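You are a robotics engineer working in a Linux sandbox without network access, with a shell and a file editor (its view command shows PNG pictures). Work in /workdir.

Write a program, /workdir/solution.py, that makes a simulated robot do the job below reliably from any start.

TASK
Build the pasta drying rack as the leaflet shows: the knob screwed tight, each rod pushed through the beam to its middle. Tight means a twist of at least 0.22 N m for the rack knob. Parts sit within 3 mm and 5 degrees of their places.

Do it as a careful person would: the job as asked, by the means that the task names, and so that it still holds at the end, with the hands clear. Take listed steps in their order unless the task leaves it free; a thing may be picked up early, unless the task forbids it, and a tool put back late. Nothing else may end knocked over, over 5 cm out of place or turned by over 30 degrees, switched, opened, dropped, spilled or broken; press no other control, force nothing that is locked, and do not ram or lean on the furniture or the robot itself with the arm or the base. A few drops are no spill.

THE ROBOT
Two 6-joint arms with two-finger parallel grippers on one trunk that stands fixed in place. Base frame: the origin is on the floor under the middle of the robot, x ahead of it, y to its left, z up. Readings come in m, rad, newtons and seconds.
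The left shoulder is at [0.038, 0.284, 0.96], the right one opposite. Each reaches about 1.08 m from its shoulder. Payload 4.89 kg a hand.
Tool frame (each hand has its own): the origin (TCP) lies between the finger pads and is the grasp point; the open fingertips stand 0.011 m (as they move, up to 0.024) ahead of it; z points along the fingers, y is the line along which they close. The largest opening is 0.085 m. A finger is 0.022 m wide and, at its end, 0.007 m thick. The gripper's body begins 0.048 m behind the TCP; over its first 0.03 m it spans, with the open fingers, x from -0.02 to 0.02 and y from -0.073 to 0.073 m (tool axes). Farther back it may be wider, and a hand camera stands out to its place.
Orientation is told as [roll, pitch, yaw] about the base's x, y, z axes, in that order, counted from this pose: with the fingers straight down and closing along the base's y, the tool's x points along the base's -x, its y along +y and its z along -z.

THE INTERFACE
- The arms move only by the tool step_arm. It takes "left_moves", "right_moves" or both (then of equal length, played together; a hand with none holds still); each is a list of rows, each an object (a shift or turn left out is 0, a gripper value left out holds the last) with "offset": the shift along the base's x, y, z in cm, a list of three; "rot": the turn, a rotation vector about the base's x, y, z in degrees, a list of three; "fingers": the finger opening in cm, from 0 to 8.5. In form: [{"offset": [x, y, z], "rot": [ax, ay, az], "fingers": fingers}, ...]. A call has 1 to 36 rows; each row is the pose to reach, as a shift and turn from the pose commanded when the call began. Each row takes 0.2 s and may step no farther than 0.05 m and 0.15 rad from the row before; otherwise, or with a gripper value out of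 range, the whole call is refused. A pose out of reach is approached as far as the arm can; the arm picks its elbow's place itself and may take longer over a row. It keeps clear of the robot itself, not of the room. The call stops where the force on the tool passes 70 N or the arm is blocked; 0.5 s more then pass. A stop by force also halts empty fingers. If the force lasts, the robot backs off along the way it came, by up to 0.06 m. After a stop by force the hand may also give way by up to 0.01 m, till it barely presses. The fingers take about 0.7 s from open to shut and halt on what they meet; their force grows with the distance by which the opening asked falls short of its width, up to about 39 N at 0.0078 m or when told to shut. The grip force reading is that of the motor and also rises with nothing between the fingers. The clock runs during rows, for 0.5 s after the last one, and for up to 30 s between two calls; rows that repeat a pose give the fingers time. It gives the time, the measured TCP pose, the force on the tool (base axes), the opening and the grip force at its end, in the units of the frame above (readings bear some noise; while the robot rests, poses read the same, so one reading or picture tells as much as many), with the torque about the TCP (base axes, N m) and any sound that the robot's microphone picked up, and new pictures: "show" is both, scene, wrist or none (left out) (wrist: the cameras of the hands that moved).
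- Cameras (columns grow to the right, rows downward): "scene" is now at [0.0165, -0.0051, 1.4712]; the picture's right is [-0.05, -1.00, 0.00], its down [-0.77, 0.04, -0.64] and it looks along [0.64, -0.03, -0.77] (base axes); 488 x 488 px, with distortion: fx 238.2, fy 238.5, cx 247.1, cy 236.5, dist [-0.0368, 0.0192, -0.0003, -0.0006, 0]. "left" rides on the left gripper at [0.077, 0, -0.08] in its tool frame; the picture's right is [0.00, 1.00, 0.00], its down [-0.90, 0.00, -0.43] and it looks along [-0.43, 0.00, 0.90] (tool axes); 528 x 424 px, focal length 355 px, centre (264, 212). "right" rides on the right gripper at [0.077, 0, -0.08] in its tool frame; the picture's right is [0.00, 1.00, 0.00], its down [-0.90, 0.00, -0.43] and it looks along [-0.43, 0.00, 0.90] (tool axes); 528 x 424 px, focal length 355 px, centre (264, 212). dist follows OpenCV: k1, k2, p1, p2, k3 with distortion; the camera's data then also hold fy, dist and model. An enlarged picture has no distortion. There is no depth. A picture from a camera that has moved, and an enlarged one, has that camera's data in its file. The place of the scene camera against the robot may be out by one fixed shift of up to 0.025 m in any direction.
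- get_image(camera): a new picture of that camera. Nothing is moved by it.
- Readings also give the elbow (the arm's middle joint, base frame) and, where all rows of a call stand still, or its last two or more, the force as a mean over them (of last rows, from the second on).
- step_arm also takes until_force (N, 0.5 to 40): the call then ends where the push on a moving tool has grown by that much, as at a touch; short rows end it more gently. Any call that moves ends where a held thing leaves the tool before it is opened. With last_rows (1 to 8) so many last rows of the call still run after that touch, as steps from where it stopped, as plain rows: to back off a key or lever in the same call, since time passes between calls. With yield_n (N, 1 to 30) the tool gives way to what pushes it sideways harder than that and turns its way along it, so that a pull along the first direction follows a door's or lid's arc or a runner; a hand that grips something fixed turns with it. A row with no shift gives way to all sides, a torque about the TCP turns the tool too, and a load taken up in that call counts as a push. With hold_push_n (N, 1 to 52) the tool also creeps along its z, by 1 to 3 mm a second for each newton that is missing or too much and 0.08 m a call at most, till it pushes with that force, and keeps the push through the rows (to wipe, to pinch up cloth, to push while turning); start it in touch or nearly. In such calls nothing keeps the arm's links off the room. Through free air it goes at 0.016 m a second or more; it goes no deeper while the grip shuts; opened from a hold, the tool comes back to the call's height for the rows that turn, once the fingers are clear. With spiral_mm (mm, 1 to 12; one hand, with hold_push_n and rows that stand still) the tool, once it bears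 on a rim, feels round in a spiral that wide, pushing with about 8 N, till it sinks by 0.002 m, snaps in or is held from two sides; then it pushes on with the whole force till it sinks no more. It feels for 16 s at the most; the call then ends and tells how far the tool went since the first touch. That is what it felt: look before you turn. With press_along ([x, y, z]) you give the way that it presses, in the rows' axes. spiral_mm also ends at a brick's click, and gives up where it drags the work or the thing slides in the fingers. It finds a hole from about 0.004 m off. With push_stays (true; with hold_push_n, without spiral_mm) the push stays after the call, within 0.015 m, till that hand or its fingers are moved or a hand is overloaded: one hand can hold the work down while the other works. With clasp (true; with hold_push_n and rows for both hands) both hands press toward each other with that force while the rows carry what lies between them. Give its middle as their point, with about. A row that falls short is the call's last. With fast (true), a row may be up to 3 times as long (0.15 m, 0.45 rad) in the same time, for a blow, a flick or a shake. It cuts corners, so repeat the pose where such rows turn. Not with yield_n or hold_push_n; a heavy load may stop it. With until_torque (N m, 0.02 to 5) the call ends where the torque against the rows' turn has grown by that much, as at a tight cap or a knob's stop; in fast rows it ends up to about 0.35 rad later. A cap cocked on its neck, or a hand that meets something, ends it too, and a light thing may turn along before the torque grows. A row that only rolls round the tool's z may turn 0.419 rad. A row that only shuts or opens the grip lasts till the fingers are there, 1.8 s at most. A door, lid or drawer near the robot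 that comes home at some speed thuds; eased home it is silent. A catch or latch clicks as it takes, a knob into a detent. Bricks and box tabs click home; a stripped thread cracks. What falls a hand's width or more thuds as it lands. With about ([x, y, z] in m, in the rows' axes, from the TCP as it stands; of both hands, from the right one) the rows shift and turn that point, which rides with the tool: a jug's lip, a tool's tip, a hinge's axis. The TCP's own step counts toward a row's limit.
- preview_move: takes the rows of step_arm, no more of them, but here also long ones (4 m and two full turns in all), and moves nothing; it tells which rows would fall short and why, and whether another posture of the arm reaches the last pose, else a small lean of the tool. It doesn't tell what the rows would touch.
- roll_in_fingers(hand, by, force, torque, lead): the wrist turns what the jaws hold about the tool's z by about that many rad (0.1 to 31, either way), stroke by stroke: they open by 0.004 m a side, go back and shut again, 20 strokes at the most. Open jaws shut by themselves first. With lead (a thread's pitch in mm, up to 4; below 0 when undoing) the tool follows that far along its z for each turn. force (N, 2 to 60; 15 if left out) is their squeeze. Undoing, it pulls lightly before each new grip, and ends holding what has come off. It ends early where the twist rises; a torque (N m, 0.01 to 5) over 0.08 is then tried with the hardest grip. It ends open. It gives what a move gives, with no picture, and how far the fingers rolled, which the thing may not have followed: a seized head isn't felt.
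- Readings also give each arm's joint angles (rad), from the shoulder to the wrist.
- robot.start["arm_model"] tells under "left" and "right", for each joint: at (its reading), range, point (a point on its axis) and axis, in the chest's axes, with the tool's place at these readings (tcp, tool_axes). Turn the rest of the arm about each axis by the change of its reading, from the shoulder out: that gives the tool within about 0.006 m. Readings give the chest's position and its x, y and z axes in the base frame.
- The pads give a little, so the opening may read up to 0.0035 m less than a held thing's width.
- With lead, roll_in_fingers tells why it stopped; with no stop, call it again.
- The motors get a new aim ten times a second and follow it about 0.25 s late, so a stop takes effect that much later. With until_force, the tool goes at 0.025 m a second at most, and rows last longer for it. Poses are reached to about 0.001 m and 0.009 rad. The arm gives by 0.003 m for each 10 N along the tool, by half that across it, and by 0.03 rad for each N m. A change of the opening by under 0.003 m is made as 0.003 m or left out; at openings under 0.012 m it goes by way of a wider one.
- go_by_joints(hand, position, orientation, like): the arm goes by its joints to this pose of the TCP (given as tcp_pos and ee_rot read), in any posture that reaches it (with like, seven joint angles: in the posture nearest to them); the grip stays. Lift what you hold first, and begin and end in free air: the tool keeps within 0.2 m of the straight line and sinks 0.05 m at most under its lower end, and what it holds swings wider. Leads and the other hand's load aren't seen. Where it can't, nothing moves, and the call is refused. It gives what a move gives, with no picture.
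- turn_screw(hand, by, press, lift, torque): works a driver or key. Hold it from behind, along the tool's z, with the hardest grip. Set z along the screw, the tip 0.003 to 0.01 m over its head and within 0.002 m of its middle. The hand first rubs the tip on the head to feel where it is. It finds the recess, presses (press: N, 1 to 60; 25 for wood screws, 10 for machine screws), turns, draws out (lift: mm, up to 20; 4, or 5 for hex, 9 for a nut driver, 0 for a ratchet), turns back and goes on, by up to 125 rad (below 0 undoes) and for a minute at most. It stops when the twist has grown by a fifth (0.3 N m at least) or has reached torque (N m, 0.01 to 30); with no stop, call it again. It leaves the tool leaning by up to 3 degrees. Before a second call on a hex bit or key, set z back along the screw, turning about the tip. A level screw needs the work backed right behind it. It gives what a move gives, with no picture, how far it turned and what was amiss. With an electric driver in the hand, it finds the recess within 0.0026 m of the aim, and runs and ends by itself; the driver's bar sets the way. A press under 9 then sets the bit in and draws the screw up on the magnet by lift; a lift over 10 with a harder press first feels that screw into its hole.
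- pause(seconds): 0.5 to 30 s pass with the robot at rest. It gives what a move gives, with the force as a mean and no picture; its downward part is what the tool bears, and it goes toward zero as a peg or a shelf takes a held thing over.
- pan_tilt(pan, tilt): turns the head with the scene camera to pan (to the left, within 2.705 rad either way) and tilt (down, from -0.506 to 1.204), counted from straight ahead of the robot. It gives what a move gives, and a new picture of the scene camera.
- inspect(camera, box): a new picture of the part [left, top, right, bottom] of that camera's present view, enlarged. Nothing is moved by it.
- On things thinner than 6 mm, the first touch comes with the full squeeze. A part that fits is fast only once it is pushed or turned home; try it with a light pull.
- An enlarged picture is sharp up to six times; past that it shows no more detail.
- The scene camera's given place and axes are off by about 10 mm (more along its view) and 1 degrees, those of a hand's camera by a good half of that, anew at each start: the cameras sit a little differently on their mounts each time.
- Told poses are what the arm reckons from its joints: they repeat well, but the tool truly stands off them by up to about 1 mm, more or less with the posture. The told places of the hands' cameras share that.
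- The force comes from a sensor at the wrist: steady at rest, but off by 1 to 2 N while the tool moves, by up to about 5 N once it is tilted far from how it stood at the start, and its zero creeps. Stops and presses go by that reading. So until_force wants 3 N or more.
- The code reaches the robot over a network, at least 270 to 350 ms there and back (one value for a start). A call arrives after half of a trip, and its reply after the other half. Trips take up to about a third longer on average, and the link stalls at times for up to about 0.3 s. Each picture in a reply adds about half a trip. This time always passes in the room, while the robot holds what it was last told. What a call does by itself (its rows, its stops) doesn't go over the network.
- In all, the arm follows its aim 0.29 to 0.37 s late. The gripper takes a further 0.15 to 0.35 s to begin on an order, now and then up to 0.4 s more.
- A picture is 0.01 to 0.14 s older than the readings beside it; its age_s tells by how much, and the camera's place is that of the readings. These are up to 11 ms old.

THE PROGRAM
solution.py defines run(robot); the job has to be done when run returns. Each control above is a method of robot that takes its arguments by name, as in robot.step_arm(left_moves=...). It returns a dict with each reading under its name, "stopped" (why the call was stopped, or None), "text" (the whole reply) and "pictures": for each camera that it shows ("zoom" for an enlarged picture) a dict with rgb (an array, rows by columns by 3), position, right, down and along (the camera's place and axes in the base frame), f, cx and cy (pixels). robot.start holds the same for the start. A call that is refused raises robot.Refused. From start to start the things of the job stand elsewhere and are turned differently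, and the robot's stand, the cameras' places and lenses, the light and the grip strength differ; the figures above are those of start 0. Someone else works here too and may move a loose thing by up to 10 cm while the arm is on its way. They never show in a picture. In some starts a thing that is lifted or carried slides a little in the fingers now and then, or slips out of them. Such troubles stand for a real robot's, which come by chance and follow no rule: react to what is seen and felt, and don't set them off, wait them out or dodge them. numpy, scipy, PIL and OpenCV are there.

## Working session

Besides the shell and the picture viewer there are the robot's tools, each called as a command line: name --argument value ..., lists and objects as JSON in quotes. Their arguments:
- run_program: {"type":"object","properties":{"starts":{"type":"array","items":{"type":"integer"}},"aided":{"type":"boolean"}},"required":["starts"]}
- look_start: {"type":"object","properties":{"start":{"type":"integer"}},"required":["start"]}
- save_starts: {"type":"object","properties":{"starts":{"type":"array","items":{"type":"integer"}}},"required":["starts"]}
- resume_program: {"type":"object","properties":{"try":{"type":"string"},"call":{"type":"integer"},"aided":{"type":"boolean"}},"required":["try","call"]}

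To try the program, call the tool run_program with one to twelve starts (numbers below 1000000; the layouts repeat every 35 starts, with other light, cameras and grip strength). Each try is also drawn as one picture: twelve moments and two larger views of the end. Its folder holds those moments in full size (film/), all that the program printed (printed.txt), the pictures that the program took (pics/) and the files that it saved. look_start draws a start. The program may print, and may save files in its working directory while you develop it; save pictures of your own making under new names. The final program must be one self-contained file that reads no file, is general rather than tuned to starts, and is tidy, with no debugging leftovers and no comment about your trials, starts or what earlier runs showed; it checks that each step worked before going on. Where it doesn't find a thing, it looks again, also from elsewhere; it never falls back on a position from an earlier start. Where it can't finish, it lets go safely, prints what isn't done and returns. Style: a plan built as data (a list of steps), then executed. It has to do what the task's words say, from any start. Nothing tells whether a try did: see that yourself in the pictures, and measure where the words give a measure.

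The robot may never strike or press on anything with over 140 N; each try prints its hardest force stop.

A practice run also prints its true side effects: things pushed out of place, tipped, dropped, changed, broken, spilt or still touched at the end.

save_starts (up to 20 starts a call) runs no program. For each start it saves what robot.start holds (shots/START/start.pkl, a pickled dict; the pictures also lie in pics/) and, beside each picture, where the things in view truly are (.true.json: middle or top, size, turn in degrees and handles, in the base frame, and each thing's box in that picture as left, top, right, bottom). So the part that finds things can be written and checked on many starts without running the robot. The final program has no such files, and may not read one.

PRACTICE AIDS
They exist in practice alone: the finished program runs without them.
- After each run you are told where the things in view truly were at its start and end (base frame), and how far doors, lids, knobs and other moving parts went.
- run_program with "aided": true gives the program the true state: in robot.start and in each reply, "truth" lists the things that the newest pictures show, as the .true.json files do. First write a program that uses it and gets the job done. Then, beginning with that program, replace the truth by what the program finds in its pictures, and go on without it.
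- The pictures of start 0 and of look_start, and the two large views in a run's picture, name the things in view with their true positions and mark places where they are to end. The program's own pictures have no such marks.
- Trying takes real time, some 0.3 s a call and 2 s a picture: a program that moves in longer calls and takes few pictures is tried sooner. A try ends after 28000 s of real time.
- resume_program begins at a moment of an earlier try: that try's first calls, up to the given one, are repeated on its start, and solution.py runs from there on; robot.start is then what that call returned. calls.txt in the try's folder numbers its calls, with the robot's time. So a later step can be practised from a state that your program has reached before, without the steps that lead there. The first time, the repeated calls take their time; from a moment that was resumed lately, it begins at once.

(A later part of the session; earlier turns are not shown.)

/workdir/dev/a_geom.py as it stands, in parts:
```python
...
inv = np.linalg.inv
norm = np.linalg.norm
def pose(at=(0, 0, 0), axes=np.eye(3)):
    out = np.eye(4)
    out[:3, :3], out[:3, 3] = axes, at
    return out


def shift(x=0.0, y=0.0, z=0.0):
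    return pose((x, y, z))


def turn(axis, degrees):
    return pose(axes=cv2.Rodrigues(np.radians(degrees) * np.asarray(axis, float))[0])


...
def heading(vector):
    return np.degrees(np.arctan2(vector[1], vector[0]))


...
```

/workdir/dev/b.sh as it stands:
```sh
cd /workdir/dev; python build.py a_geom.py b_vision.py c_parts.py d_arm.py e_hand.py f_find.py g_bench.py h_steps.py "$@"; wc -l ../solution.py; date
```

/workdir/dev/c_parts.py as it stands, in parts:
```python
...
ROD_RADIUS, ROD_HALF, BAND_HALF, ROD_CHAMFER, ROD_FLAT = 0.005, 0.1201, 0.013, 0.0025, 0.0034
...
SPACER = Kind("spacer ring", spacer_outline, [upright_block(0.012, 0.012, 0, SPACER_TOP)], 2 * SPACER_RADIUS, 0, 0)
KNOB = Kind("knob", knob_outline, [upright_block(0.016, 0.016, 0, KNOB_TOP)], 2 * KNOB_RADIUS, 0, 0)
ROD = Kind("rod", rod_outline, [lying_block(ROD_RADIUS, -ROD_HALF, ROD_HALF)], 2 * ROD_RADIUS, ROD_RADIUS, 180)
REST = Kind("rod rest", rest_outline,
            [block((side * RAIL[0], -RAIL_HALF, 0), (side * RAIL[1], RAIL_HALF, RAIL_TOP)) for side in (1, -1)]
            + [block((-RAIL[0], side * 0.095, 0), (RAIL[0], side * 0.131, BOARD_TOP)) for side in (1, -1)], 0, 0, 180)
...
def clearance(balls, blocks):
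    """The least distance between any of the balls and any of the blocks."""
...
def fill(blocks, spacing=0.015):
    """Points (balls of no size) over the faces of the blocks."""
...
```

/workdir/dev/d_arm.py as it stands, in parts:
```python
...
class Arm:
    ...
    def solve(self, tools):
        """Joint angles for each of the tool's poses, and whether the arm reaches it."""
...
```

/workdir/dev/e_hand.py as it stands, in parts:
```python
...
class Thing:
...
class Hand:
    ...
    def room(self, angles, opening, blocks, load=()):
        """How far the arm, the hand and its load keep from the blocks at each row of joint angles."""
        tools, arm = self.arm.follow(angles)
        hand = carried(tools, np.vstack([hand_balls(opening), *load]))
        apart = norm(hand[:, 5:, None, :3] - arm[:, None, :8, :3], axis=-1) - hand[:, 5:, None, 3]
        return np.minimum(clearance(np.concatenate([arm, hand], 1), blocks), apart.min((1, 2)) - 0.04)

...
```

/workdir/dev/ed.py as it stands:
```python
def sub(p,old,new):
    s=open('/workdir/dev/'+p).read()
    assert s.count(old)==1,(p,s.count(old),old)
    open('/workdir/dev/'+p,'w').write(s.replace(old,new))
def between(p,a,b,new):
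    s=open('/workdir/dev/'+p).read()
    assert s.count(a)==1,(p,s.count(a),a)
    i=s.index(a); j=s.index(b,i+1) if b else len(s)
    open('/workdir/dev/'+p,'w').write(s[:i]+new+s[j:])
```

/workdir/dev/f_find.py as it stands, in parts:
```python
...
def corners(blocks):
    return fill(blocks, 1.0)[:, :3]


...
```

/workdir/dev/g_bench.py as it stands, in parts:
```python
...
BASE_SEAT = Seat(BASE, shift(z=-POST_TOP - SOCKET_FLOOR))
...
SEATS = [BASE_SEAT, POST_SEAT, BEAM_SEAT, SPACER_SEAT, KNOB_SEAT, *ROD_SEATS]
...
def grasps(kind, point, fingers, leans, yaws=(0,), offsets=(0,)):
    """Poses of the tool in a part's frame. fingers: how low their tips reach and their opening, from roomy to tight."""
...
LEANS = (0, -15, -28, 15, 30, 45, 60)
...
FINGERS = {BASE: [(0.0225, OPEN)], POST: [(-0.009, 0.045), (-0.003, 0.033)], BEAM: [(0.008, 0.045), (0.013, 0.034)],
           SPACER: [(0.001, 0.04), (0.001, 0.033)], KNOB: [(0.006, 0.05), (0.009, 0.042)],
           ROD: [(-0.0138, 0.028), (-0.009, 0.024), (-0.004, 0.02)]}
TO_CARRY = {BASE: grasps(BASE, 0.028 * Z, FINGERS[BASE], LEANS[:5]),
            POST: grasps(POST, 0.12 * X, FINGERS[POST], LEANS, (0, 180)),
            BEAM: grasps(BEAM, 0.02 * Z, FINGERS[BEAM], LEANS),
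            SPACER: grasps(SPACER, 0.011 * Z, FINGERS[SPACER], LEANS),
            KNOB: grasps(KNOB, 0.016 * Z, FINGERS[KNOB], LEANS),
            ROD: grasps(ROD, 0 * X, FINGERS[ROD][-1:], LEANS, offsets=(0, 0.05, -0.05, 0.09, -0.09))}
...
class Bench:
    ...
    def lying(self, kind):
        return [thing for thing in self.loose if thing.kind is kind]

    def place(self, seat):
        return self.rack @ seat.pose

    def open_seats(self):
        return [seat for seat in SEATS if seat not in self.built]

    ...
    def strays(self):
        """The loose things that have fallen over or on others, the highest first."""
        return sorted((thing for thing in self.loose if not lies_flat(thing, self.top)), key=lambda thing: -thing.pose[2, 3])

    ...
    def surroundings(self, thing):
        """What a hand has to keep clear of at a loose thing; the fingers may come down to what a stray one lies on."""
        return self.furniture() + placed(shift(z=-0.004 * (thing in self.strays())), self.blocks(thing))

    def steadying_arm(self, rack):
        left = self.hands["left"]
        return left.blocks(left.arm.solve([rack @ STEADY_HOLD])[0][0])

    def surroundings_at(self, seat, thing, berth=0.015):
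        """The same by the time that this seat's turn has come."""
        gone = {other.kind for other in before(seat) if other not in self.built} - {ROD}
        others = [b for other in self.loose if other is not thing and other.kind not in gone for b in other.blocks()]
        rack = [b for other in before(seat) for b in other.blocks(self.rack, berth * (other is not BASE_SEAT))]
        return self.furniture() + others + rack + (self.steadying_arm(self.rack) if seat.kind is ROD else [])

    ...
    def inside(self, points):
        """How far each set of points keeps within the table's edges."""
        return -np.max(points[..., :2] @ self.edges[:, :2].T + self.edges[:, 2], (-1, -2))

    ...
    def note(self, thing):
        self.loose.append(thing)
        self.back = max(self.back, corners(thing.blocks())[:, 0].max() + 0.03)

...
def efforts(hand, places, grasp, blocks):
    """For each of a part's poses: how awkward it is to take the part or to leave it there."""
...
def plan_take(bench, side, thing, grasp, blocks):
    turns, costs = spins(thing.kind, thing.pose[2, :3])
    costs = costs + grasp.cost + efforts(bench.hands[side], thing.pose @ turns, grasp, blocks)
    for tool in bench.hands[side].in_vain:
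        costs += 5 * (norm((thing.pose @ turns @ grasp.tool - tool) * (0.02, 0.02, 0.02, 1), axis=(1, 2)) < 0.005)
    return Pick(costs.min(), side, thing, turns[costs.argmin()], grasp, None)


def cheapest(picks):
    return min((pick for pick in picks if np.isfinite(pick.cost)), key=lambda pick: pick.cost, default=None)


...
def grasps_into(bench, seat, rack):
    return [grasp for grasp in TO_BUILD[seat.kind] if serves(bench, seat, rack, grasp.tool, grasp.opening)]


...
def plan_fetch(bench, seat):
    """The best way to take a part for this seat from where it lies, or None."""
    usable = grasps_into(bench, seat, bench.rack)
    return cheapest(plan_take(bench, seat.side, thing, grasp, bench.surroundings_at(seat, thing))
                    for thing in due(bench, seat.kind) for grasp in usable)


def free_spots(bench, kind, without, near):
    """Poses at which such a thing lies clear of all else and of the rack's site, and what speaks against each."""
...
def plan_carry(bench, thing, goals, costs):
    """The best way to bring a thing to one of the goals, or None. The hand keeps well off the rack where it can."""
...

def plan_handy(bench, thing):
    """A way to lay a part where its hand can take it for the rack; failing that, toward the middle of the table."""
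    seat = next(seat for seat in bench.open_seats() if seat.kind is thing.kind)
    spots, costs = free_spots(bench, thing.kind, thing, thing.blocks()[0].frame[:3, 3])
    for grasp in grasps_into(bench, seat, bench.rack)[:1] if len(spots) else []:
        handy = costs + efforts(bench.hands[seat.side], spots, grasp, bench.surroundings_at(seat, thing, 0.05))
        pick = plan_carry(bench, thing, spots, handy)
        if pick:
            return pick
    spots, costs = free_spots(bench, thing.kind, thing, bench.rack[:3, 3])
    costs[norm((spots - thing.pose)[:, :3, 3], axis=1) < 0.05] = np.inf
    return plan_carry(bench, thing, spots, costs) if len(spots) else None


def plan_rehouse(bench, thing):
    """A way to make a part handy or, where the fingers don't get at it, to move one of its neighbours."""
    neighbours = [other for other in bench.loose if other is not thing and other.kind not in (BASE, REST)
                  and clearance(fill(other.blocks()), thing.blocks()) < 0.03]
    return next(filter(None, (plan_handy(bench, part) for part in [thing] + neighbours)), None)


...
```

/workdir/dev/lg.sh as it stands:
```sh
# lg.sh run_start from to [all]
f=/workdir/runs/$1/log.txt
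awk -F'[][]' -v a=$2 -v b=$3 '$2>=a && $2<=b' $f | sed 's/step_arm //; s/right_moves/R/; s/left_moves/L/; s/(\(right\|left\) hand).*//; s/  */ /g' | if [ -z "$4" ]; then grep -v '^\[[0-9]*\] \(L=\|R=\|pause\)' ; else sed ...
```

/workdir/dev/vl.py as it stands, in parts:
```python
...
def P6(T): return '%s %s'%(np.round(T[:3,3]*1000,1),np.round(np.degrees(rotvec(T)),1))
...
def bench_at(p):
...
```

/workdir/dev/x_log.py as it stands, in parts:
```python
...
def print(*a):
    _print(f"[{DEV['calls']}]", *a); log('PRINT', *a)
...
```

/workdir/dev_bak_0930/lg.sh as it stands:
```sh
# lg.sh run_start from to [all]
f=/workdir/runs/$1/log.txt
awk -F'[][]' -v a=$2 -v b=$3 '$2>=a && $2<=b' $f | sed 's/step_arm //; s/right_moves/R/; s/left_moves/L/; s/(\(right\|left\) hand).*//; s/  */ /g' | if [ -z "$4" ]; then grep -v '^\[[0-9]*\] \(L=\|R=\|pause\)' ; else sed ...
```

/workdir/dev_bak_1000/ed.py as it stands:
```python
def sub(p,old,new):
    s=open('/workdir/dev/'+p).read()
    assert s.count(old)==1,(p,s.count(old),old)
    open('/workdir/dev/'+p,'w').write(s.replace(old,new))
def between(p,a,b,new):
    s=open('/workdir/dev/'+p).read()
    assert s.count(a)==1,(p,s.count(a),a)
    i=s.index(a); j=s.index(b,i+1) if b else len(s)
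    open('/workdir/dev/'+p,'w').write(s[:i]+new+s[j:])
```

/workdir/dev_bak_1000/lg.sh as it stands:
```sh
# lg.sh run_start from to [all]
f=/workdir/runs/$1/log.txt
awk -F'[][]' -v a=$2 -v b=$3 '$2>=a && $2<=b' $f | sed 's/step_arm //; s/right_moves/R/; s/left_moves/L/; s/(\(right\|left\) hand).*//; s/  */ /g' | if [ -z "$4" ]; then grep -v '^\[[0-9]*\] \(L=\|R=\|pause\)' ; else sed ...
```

```bash
cd /workdir/dev; export OMP_NUM_THREADS=1 OPENBLAS_NUM_THREADS=1; for s in 2 7 9 4; do echo "== $s"; W=190 sh lg.sh 026_start$s 0 300 | grep -E 'TOSS|examine|PRINT|take (beam|post|knob)|TRUE rack (beam|post) .* (9[0-9]|8[0-9]|1[0-9][0-9])$' | grep -v 'TRUE rack post' | head -32; done
```

```text
== 2
[33] take beam left cost 1.5 opening 0.045 spin mm [0. 0. 0.] deg [0. 0. 0.] goal mm [890. 330. 739.8] deg [ 0. 0. -30.]
[41] TRUE rack beam [0.919, 0.244, 0.753] -16.0 90
[41] TOSS beam from [0.926 0.286 0.953]
[42] PRINT clear the site: the beam slipped out of the fingers
[54] examine f054_005_examine_beam at [0.919 0.245 0.755] 164 -> ('mid', array([0.9199, 0.2454, 0.753 ]), 'x', array([-0.96, 0.27, -0. ]), 'z', array([0.27, 0.96, 0. ]), 'flat', np.False_)
[54] take beam left cost 6.4 opening 0.036 spin mm [0. 0. 0.] deg [ 0. 0. 180.] goal mm [884.1 324.1 747.1] deg [-32.2 13.3 -43.6]
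[60] TRUE rack beam [0.919, 0.244, 0.813] -16.0 90
[79] examine f079_011_examine_beam at [0.88 0.321 0.755] 135 -> ('mid', array([0.8807, 0.3201, 0.7548]), 'x', array([-0.71, 0.71, -0. ]), 'z', array([-0., -0., 1.]), 'flat', np.True_)
[79] take post left cost 4.4 opening 0.045 spin mm [0. 0. 0.] deg [0. 0. 0.] goal mm [1003.1 306.9 751.8] deg [ 0. 0. 135.]
[88] TOSS post from [0.918 0.392 0.817]
[89] PRINT clear the site: the post slipped out of the fingers
[101] examine f101_015_examine_post at [0.935 0.37 0.752] 117 -> ('mid', array([0.9344, 0.3705, 0.7517]), 'x', array([-0.45, 0.89, -0. ]), 'z', array([-0.01, -0. , 1. ]), 'flat', np.True_)
[101] take knob left cost 2.7 opening 0.05 spin mm [0. 0. 0.] deg [ 0. 0. -15.] goal mm [740. 480. 739.8] deg [ 0. 0. 30.]
[129] take post left cost 2.4 opening 0.045 spin mm [0. 0. 0.] deg [0. 0. 0.] goal False
[150] take beam left cost 0.2 opening 0.045 spin mm [0. 0. 0.] deg [ 0. 0. 180.] goal False
[181] TOSS spacer ring from [0.828 0.203 1.069]
[182] PRINT put the spacer ring on the stud: the spacer ring slipped out of the fingers
[194] examine f194_068_examine_spacer at [0.822 0.153 1.009] -15 -> None
[202] examine f202_069_examine_spacer at [1.131 0.011 0.744] 0 -> None
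[209] examine f209_070_examine_spacer at [0.876 0.165 0.744] 0 -> ('mid', array([0.8773, 0.165 , 0.764 ]), 'x', array([ 1. , -0.01, -0. ]), 'z', array([0., 0., 1.]), 'flat', np.False_)
[209] PRINT set right what has fallen: neither hand gets at the fallen spacer ring
[221] examine f221_071_examine_spacer at [0.822 0.153 1.009] -15 -> None
[229] examine f229_072_examine_spacer at [1.127 0.026 0.744] 0 -> None
[236] examine f236_073_examine_spacer at [0.877 0.165 0.744] -1 -> ('mid', array([0.8774, 0.1649, 0.7639]), 'x', array([ 0.99, -0.13, 0.01]), 'z', array([-0.01, 0. , 1. ]), 'flat', np.False_
[236] PRINT set right what has fallen: neither hand gets at the fallen spacer ring
[248] examine f248_074_examine_spacer at [0.822 0.153 1.009] -15 -> None
[254] examine f254_075_examine_spacer at [1.114 0.119 0.744] 0 -> None
[259] examine f259_076_examine_spacer at [0.877 0.165 0.744] -7 -> ('mid', array([0.8774, 0.1651, 0.7641]), 'x', array([ 1. , -0.08, 0. ]), 'z', array([-0., 0., 1.]), 'flat', np.False_)
[259] PRINT set right what has fallen: neither hand gets at the fallen spacer ring
[271] examine f271_077_examine_spacer at [0.822 0.153 1.009] -15 -> None
[279] examine f279_078_examine_spacer at [ 1.131 -0. 0.744] 0 -> None
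[286] examine f286_079_examine_spacer at [0.877 0.165 0.744] -5 -> ('mid', array([0.8775, 0.165 , 0.7639]), 'x', array([ 0.97, -0.25, 0. ]), 'z', array([-0., 0., 1.]), 'flat', np.False_)
== 7
[31] take post left cost 4.2 opening 0.045 spin mm [0. 0. 0.] deg [0. 0. 0.] goal mm [920. 212.5 750.8] deg [ 0. 0. 90.]
[40] TOSS post from [0.932 0.317 0.84 ]
[41] PRINT clear the site: the post slipped out of the fingers
[54] examine f054_005_examine_post at [0.974 0.278 0.751] 68 -> ('mid', array([0.9741, 0.2775, 0.7515]), 'x', array([ 0.37, 0.93, -0. ]), 'z', array([-0.02, 0.01, 1. ]), 'flat', np.True_)
[54] take knob left cost 1.1 opening 0.05 spin mm [0. 0. 0.] deg [ 0. 0. -15.] goal mm [770. 360. 738.8] deg [0. 0. 0.]
[98] take post left cost 6.4 opening 0.045 spin mm [0. 0. 0.] deg [0. 0. 0.] goal mm [710. 212.5 750.8] deg [ 0. 0. 90.]
[111] take post left cost 2.1 opening 0.045 spin mm [0. 0. 0.] deg [0. 0. 0.] goal False
[131] take beam left cost 4.6 opening 0.045 spin mm [ 0. -4.6 4. ] deg [-18. 0. 0.] goal False
[140] TRUE rack beam [0.833, 0.407, 0.753] -10.0 90
[140] TOSS beam from [0.855 0.325 1.048]
[141] PRINT lay the beam on the post: the beam slipped out of the fingers
[156] examine f156_038_examine_beam at [0.804 0.107 0.989] -55 -> None
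[161] examine f161_039_examine_beam at [0.831 0.408 0.754] 168 -> ('mid', array([0.8309, 0.4072, 0.7531]), 'x', array([-0.98, 0.18, -0. ]), 'z', array([-0.18, -0.98, -0.01]), 'flat', np.Fals
[161] take beam left cost 7.0 opening 0.036 spin mm [0. 0. 0.] deg [ 0. 0. 180.] goal mm [971.6 330. 746. ] deg [26.6 26.6 87.1]
[167] TRUE rack beam [0.833, 0.407, 0.812] -10.0 90
[189] examine f189_045_examine_beam at [0.804 0.107 0.989] -55 -> None
[194] examine f194_046_examine_beam at [0.968 0.33 0.754] 91 -> ('mid', array([0.9677, 0.3307, 0.7552]), 'x', array([-0.01, 1. , -0. ]), 'z', array([-0., 0., 1.]), 'flat', np.True_)
[194] take beam left cost 4.1 opening 0.045 spin mm [ 0. -4.6 4. ] deg [-18. 0. 0.] goal False
[200] PRINT lay the beam on the post: the beam slipped out of the fingers
[216] examine f216_048_examine_beam at [0.804 0.107 0.989] -55 -> None
[222] examine f222_049_examine_beam at [1.007 0.331 0.754] 92 -> ('mid', array([1.0075, 0.3307, 0.7543]), 'x', array([-0.03, 1. , -0. ]), 'z', array([-0., 0., 1.]), 'flat', np.True_)
[222] take beam left cost 4.1 opening 0.045 spin mm [ 0. -4.6 4. ] deg [-18. 0. 0.] goal False
[264] take knob left cost 0.0 opening 0.05 spin mm [0. 0. 0.] deg [0. 0. 0.] goal False
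== 9
[29] take beam left cost 1.2 opening 0.045 spin mm [0. 0. 0.] deg [0. 0. 0.] goal mm [830. 240. 739.] deg [ 0. 0. -15.]
[35] PRINT clear the site: the beam slipped out of the fingers
[48] examine f048_003_examine_beam at [0.928 0.16 0.754] -1 -> ('mid', array([0.928 , 0.1598, 0.7545]), 'x', array([ 1. , -0.03, -0. ]), 'z', array([0., 0., 1.]), 'flat', np.True_)
[48] take post left cost 4.7 opening 0.033 spin mm [0. 0. 0.] deg [0. 0. 0.] goal mm [799.6 216.5 751. ] deg [ 0. 0. 75.]
[61] take beam left cost 3.1 opening 0.045 spin mm [0. 0. 0.] deg [0. 0. 0.] goal mm [920. 180. 739.] deg [ 0. 0. -75.]
[69] TRUE rack beam [0.906, 0.161, 0.753] -58.0 90
[69] TOSS beam from [0.919 0.185 0.823]
[70] PRINT clear the site: the beam slipped out of the fingers
[83] examine f083_012_examine_beam at [0.906 0.162 0.754] 121 -> ('mid', array([0.9074, 0.161 , 0.7523]), 'x', array([-0.53, 0.85, 0. ]), 'z', array([-0.85, -0.53, -0.01]), 'flat', np.False_
[83] take beam left cost 6.6 opening 0.036 spin mm [0. 0. 0.] deg [ 0. 0. 180.] goal mm [941.9 147.8 746.3] deg [ 23.8 31. 101.5]
[89] TRUE rack beam [0.906, 0.161, 0.813] -58.0 90
[111] examine f111_018_examine_beam at [0.937 0.148 0.754] 105 -> ('mid', array([0.9375, 0.1472, 0.7543]), 'x', array([-0.25, 0.97, 0. ]), 'z', array([-0.01, -0. , 1. ]), 'flat', np.True_)
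[125] take post left cost 2.1 opening 0.045 spin mm [0. 0. 0.] deg [0. 0. 0.] goal False
[127] take post left cost 2.1 opening 0.045 spin mm [0. 0. 0.] deg [0. 0. 0.] goal False
[147] take beam left cost 1.1 opening 0.045 spin mm [0. 0. 0.] deg [ 0. 0. 180.] goal False
[191] take knob left cost 0.0 opening 0.05 spin mm [0. 0. 0.] deg [0. 0. 0.] goal False
[199] TOSS knob from [0.793 0.256 0.911]
[200] PRINT screw the knob on: the knob slipped out of the fingers
[212] examine f212_065_examine_knob at [0.76 0.061 1.028] -16 -> None
[216] examine f216_066_examine_knob at [0.763 0.334 0.753] 0 -> ('mid', array([0.7632, 0.3324, 0.7533]), 'x', array([1. , 0.05, 0.01]), 'z', array([-0.01, -0. , 1. ]), 'flat', np.True_)
[216] take knob left cost 0.0 opening 0.05 spin mm [0. 0. 0.] deg [0. 0. 0.] goal False
== 4
[31] take beam left cost 1.3 opening 0.045 spin mm [0. 0. 0.] deg [0. 0. 0.] goal mm [830. 330. 738.3] deg [0. 0. 0.]
[44] take post left cost 2.2 opening 0.045 spin mm [0. 0. 0.] deg [0. 0. 0.] goal mm [712.5 420. 750.3] deg [0. 0. 0.]
[50] PRINT clear the site: the fingers missed the post
[64] examine f064_008_examine_post at [0.845 0.09 0.75 ] -10 -> ('mid', array([0.8459, 0.0905, 0.7512]), 'x', array([ 0.99, -0.17, -0. ]), 'z', array([ 0., -0., 1.]), 'flat', np.True_)
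[77] take post left cost 2.8 opening 0.045 spin mm [0. 0. 0.] deg [0. 0. 0.] goal mm [973.1 66.9 750.3] deg [ 0. 0. 135.]
[85] TOSS post from [0.876 0.106 0.867]
[86] PRINT clear the site: the post slipped out of the fingers
[98] examine f098_017_examine_post at [0.86 0.104 0.75 ] 17 -> ('mid', array([0.86 , 0.1052, 0.7514]), 'x', array([ 0.96, 0.29, -0. ]), 'z', array([-0. , 0.01, 1. ]), 'flat', np.True_)
[98] take post left cost 2.8 opening 0.045 spin mm [0. 0. 0.] deg [0. 0. 0.] goal mm [973.1 66.9 750.3] deg [ 0. 0. 135.]
[120] TOSS base from [0.761 0.061 0.829]
[121] PRINT set the base on the site: the base slipped out of the fingers
[133] examine f133_026_examine_base at [0.769 0.036 0.749] 39 -> ('mid', array([0.7688, 0.0371, 0.7486]), 'x', array([ 0.78, 0.62, -0. ]), 'z', array([-0., 0., 1.]), 'flat', np.True_)
[133] take post left cost 2.7 opening 0.045 spin mm [0. 0. 0.] deg [0. 0. 0.] goal False
[152] take beam left cost 0.0 opening 0.045 spin mm [0. 0. 0.] deg [0. 0. 0.] goal False
[195] take knob left cost 0.0 opening 0.05 spin mm [0. 0. 0.] deg [0. 0. 0.] goal False
[203] TOSS knob from [0.787 0.082 1.072]
[204] PRINT screw the knob on: the knob slipped out of the fingers
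[216] examine f216_056_examine_knob at [0.769 0.036 1.028] -21 -> None
[220] examine f220_057_examine_knob at [0.892 0.198 0.752] 0 -> ('mid', array([0.8945, 0.1998, 0.7535]), 'x', array([-1. , -0.07, -0. ]), 'z', array([ 0., -0., -1.]), 'flat', np.False_)
[220] take knob left cost 6.3 opening 0.046 spin mm [0. 0. 0.] deg [ 0. 0. 30.] goal mm [721.7 353.2 754.3] deg [-23.5 -87.8 -23.5]
[245] examine f245_063_examine_knob at [0.769 0.036 1.028] -21 -> None
[249] examine f249_064_examine_knob at [0.707 0.36 0.752] 0 -> ('mid', array([0.7088, 0.3592, 0.757 ]), 'x', array([ 0.01, 0.02, -1. ]), 'z', array([-0.86, 0.5 , 0.01]), 'flat', np.False_)
[249] take knob left cost 0.4 opening 0.046 spin mm [0. 0. 0.] deg [ 0. 0. 180.] goal mm [710. 360. 738.3] deg [ 0. 0. 60.]
[270] take knob left cost 0.0 opening 0.05 spin mm [0. 0. 0.] deg [ 0. 0. -60.] goal False
[296] PRINT The rack is built.
```

```bash
cd /workdir/dev; export OMP_NUM_THREADS=1 OPENBLAS_NUM_THREADS=1; ls ../runs/026_start2/ck*; cat > t_r8.py <<'EOF'
from vl import *
b=bench_at('026_start2/ck236.pkl')
th=b.strays()[0]
print(P6(th.pose), P6(b.rack), P6(inv(b.rack)@th.pose))
for berth in (0.015,0.004,0):
  blocks=b.surroundings(th) + [x for s in b.built[1:] for x in s.blocks(b.rack, berth)]
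  for side in b.hands:
    p=cheapest(plan_take(b,side,th,g,blocks) for g in TO_CARRY[SPACER]); print(berth,side,p and (p.cost,P6(p.grasp.tool),P6(p.spin)))
blocks=b.surroundings(th)
for side in b.hands:
  h=b.hands[side]
  for floor in (0.001,0.003,0.005):
    res=[]
    for lean in range(-70,71,10):
      for roll in (0,-10,10,-20,20):
        g=grasps(SPACER,0.011*Z,[(floor,0.033)],[lean])[0]
        tools=np.array([th.pose@turn(Z,y)@turn(X,roll)@g.tool for y in range(0,360,5)])
        ang,ok=h.arm.solve(tools); slack=np.minimum(ang-h.arm.low,h.arm.high-ang).min(1)
        ok&=slack>0.1
        if ok.any():
            r=h.room(ang[ok],0.033,blocks); k=r.argmax(); res.append((round(r[k]*1000,1),lean,roll,np.arange(0,360,5)[ok][k]))
    print(side,floor,sorted(res)[::-1][:5])
EOF
python t_r8.py | sed 's/np.float64//g; s/np.int64//g'
```

```text
../runs/026_start2/ck000.pkl
../runs/026_start2/ck010.pkl
../runs/026_start2/ck020.pkl
../runs/026_start2/ck027.pkl
../runs/026_start2/ck031.pkl
../runs/026_start2/ck042.pkl
../runs/026_start2/ck054.pkl
../runs/026_start2/ck079.pkl
../runs/026_start2/ck089.pkl
../runs/026_start2/ck101.pkl
../runs/026_start2/ck114.pkl
../runs/026_start2/ck129.pkl
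../runs/026_start2/ck150.pkl
../runs/026_start2/ck173.pkl
../runs/026_start2/ck182.pkl
../runs/026_start2/ck209.pkl
../runs/026_start2/ck236.pkl
../runs/026_start2/ck259.pkl
../runs/026_start2/ck286.pkl
../runs/026_start2/ck310.pkl
../runs/026_start2/ck337.pkl
../runs/026_start2/ck360.pkl
[877.4 164.8 759.4] [-0.2 -0.4 -7.2] [821.8 152.6 980.9] [  0.   -0.2 -45.1] [  30.    47.9 -221.6] [-0.  -0.3 37.9]
0.015 left None
0.015 right None
0.004 left None
0.004 right None
0 left None
0 right None
left 0.001 [((23.5), -70, 0, (70)), ((23.3), -60, 0, (265)), ((23.2), -70, -10, (75)), ((23.1), -70, 10, (70)), ((23.0), -60, 10, (255))]
left 0.003 [((25.5), -70, 0, (70)), ((25.2), -60, 0, (265)), ((25.2), -70, -10, (75)), ((25.1), -70, 10, (70)), ((25.0), -60, 10, (255))]
left 0.005 [((27.5), -70, 0, (70)), ((27.2), -60, 0, (265)), ((27.2), -70, -10, (75)), ((26.9), -60, 10, (255)), ((26.6), -60, -10, (270))]
right 0.001 [((24.4), -60, 0, (105)), ((24.3), -70, 0, (90)), ((24.0), -60, -10, (110)), ((24.0), -70, -10, (95)), ((23.9), -60, 10, (100))]
right 0.003 [((26.4), -60, 0, (105)), ((26.3), -70, 0, (90)), ((26.0), -60, -10, (110)), ((26.0), -70, -10, (95)), ((25.9), -60, 10, (100))]
right 0.005 [((28.4), -60, 0, (105)), ((28.3), -70, 0, (90)), ((28.0), -60, -10, (110)), ((27.9), -70, -10, (95)), ((27.8), -60, 10, (100))]
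```

```bash
cd /workdir/dev; export OMP_NUM_THREADS=1 OPENBLAS_NUM_THREADS=1; sed -i 's/range(-70,71,10)/(-28,-20,-10,0,10,20,30,40,50,60,68)/' t_r8.py; python t_r8.py | sed 's/np.float64//g; s/np.int64//g' | tail -6
```

```text
left 0.001 [((4.1), -20, 0, (225)), ((3.4), 68, 0, (80)), ((2.1), -28, 0, (240)), ((1.8), 60, 0, (80)), ((1.4), 50, 10, (85))]
left 0.003 [((6.1), 68, 0, (85)), ((5.8), -20, 0, (225)), ((5.3), 60, 0, (80)), ((3.7), 50, 0, (75)), ((3.4), 40, 10, (80))]
left 0.005 [((8.6), 60, 0, (80)), ((8.5), 68, 0, (85)), ((7.6), -20, 0, (225)), ((6.7), 50, 0, (75)), ((5.4), 40, 10, (80))]
right 0.001 [((-2.1), 40, -20, (255)), ((-2.2), 50, -20, (260)), ((-2.3), 60, -20, (260)), ((-2.7), 68, -20, (270)), ((-3.3), 40, -10, (260))]
right 0.003 [((-0.3), 50, -20, (255)), ((-0.3), 40, -20, (255)), ((-0.4), 60, -20, (255)), ((-2.1), 50, -10, (260)), ((-2.2), 40, -10, (260))]
right 0.005 [((1.2), 40, -20, (250)), ((0.5), 50, -20, (250)), ((-0.7), 60, -20, (250)), ((-1.1), 68, -20, (270)), ((-2.4), 50, -10, (255))]
```

```bash
cd /workdir/dev; export OMP_NUM_THREADS=1 OPENBLAS_NUM_THREADS=1; cat > t_r9.py <<'EOF'
from vl import *
b=bench_at('026_start2/ck236.pkl')
th=b.strays()[0]
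G=grasps(SPACER,0.011*Z,[(0.004,0.032)],LEANS)
for berth in (0.015,0.004,0):
  blocks=b.surroundings(th) + [x for s in b.built[1:] for x in s.blocks(b.rack, berth)]
  for side in b.hands:
    p=cheapest(plan_take(b,side,th,g,blocks) for g in G); print(berth,side,p and (p.cost,P6(p.grasp.tool),P6(p.spin)))
# map: where on/near the plate can a spacer / knob be taken with the rack built so far
for kind,GG in ((SPACER,TO_CARRY[SPACER]),(SPACER,TO_CARRY[SPACER]+G),(KNOB,TO_CARRY[KNOB])):
  for site in ((0.82,0.15),(0.76,0.06)):
    b.rack=pose((*site,b.rack[2,3]),b.rack[:3,:3]); b.loose=[t for t in b.loose if t.kind in (ROD,REST)]
    print(kind.name,len(GG),site)
    for y in np.arange(0.15,-0.151,-0.025):
        row=''
        for x in np.arange(-0.15,0.151,0.025):
            m=max(abs(x),abs(y)); r=kind.width/2
            if m<0.032+r or 0.095<m<0.095+r: row+=' '; continue
            t=Thing(kind,b.place(BASE_SEAT)@shift(x,y,0.02 if m<=0.095 else 0)); b.loose.append(t)
            blocks=b.surroundings(t) + [q for s in b.built[1:] for q in s.blocks(b.rack, 0.004)]
            ok=any(np.isfinite(plan_take(b,side,t,g,blocks).cost) for side in b.hands for g in GG)
            row+='.' if ok else 'X'; b.loose.pop()
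        print('   ',row)
EOF
time python t_r9.py | sed 's/np.float64//g; s/np.int64//g'
```

```text
0.015 left ((3.1192592979349962), '[22.1  0.  23.8] [  -0. -120.   -0.]', '[0. 0. 0.] [ 0.  0. 90.]')
0.015 right None
0.004 left ((3.1192592979349962), '[22.1  0.  23.8] [  -0. -120.   -0.]', '[0. 0. 0.] [ 0.  0. 90.]')
0.004 right None
0 left ((3.1192592979349962), '[22.1  0.  23.8] [  -0. -120.   -0.]', '[0. 0. 0.] [ 0.  0. 90.]')
0 right None
spacer ring 14 (0.82, 0.15)
    .............
    .............
    ..         ..
    .. ....... ..
    .. ....... ..
    .. ..   X. ..
    .. .X   X. ..
    .. ..   .. ..
    .. ....... ..
    .. ....... ..
    ..         ..
    .............
    .............
spacer ring 14 (0.76, 0.06)
    .............
    .............
    ..         ..
    .. ....... ..
    .. ....... ..
    .. ..   X. ..
    .. .X   X. ..
    .. ..   .. ..
    .. ....... ..
    .. ....... ..
    ..         ..
    .............
    .............
spacer ring 21 (0.82, 0.15)
    .............
    .............
    ..         ..
    .. ....... ..
    .. ....... ..
    .. ..   X. ..
    .. .X   X. ..
    .. ..   .. ..
    .. ....... ..
    .. ....... ..
    ..         ..
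    .............
    .............
spacer ring 21 (0.76, 0.06)
    .............
    .............
    ..         ..
    .. ....... ..
    .. ....... ..
    .. ..   X. ..
    .. .X   X. ..
    .. ..   .. ..
    .. ....... ..
    .. ....... ..
    ..         ..
    .............
    .............
knob 14 (0.82, 0.15)
    .............
    .............
    ..         ..
    .. ....... X.
    .. ....... ..
    .. ..   X. ..
    .. .X   X. ..
    .. ..   .. ..
    .. ....... ..
    .. ....... ..
    ..         ..
    .............
    .............
knob 14 (0.76, 0.06)
    .............
    .............
    ..         ..
    .. ....... ..
    .. ....... ..
    .. ..   X. ..
    .. .X   X. ..
    .. ..   .. ..
    .. ....... ..
    .. ....... ..
    ..         ..
    .............
    .............
real	0m15.695s
user	0m15.572s
sys	0m0.073s
```

```bash
cd /workdir/dev; export OMP_NUM_THREADS=1 OPENBLAS_NUM_THREADS=1; cat > /tmp/e2.py <<'EOF'
import sys; sys.path.insert(0,'/workdir/dev')
from ed import *
sub('g_bench.py', "SPACER: grasps(SPACER, 0.011 * Z, FINGERS[SPACER], LEANS),", "SPACER: grasps(SPACER, 0.011 * Z, FINGERS[SPACER] + [(0.004, 0.032)], LEANS),")
between('g_bench.py', "def plan_handy(", "def plan_rehouse(", '''def plan_handy(bench, thing):
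    """A way to lay a part where its hand can take it for the rack, or at least carry it on; else toward the rack."""
    seat = next(seat for seat in bench.open_seats() if seat.kind is thing.kind)
    spots, costs = free_spots(bench, thing.kind, thing, thing.blocks()[0].frame[:3, 3])
    if not len(spots):
        return None
    direct = grasps_into(bench, seat, bench.rack)
    direct = direct[-1:] if thing.kind is ROD else direct[:1]
    elsewhere = np.where(norm((spots - thing.pose)[:, :3, 3], axis=1) < 0.05, np.inf, 0)
    for usable, berth, ban in ((direct, 0.05, 0), (direct, 0.025, elsewhere), (TO_CARRY[thing.kind][::5], 0.02, elsewhere)):
        blocks = bench.surroundings_at(seat, thing, berth, usable is direct)
        ease = np.min([efforts(bench.hands[seat.side], spots, grasp, blocks) for grasp in usable], 0, initial=np.inf)
        pick = plan_carry(bench, thing, spots, costs + ease + ban)
        if pick:
            return pick
    return plan_carry(bench, thing, spots, costs + elsewhere + 10 * norm((spots - bench.rack)[:, :2, 3], axis=1))


''')
sub('g_bench.py', '''    def surroundings_at(self, seat, thing, berth=0.015):''', '''    def surroundings_at(self, seat, thing, berth=0.015, steadied=True):''')
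sub('g_bench.py', "(self.steadying_arm(self.rack) if seat.kind is ROD else [])", "(self.steadying_arm(self.rack) if steadied and seat.kind is ROD else [])")
EOF
python /tmp/e2.py; cat > t_r10.py <<'EOF'
from vl import *
rng=np.random.default_rng(int(sys.argv[2]))
b0=sys.argv[1]
for trial in range(int(sys.argv[3])):
    b=bench_at(b0)
    b.loose=[t for t in b.loose if t.kind is REST or t.pose[2,3]>b.top+0.011]
    k=rng.integers(0,6); b.built=SEATS[:5+k]; seat=SEATS[5+k]
    rods=b.lying(ROD); 
    for t in rods[5-k:]: b.loose.remove(t)
    while True:
        p=pose((rng.uniform(0.68,1.0),b.rack[1,3]+rng.uniform(-0.35,0.25),b.top+ROD_RADIUS))@turn(Z,rng.uniform(0,180))
        t=Thing(ROD,p)
        if clearance(fill(t.blocks()),b.blocks())>0.001 and b.inside(corners(t.blocks()))>-0.03: break
    b.note(t); t0=time.time(); out=[]
    for hop in range(4):
        if plan_fetch(b,seat): out.append('OK'); break
        pick=plan_rehouse(b,t)
        if not pick: out.append('STUCK'); break
        out.append('%s %s->(%.2f %.2f %d)'%(pick.side,'' if pick.thing is t else 'other',*pick.goal[:2,3],heading(pick.goal[:,0]))); pick.thing.pose=pick.goal
    else: out.append('LOOP')
    print(k,'(%.2f %.2f %d)'%(*p[:2,3],heading(p[:,0])),*out,'%.0fs'%(time.time()-t0),flush=True)
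EOF
(python t_r10.py 026_start9/ck323.pkl 0 16 > /tmp/o1.txt &  python t_r10.py 024_start54/ck254.pkl 1 16 > /tmp/o2.txt; wait); cat /tmp/o1.txt; echo; cat /tmp/o2.txt
```

```text
5 (0.94 0.26 109) left ->(0.77 -0.18 0) OK 1s
3 (0.96 0.04 53) right ->(0.80 -0.51 -135) OK 1s
2 (1.00 0.30 123) left ->(0.77 -0.12 29) OK 1s
2 (0.98 -0.07 102) left ->(0.89 -0.09 -150) OK 2s
1 (0.87 -0.08 70) OK 0s
1 (0.96 -0.15 112) STUCK 2s
0 (0.95 0.19 43) left ->(0.77 0.27 -165) right ->(0.83 -0.12 0) OK 2s
0 (0.98 -0.07 18) right ->(0.83 -0.12 0) OK 1s
3 (0.98 -0.02 171) STUCK 2s
3 (1.00 0.28 82) STUCK 2s
5 (0.98 -0.22 131) right ->(0.89 -0.51 -15) OK 1s
4 (0.98 0.30 2) left ->(0.77 -0.12 29) OK 1s
0 (0.99 0.29 26) left ->(0.80 -0.12 15) OK 1s
5 (0.99 0.25 148) left ->(0.77 -0.18 0) OK 1s
1 (0.98 -0.26 131) right ->(0.89 -0.54 -15) OK 1s
2 (0.98 -0.25 151) OK 0s

2 (0.98 -0.20 170) OK 0s
3 (0.92 0.03 59) right ->(0.77 -0.18 150) OK 1s
2 (0.81 -0.17 47) OK 0s
4 (0.92 -0.12 87) OK 0s
0 (0.99 0.14 97) left ->(0.83 -0.12 15) OK 1s
5 (0.77 -0.19 174) OK 0s
2 (0.88 0.26 7) right ->(0.77 -0.15 150) OK 1s
3 (0.89 0.22 106) left ->(0.77 -0.18 29) OK 1s
4 (0.95 0.02 91) right ->(0.77 -0.15 150) OK 1s
1 (0.92 -0.20 147) right ->(0.89 -0.15 15) OK 1s
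0 (0.93 -0.18 144) right ->(0.89 -0.18 0) OK 1s
4 (0.96 0.24 84) left ->(0.89 0.24 -45) left ->(0.77 -0.18 29) OK 3s
3 (0.95 -0.12 38) OK 0s
1 (0.88 0.19 173) left ->(0.77 0.27 -165) right ->(0.80 -0.15 15) OK 3s
5 (0.97 0.21 159) left ->(0.83 -0.24 0) OK 1s
0 (0.89 -0.14 138) right ->(0.89 -0.15 15) OK 1s
```

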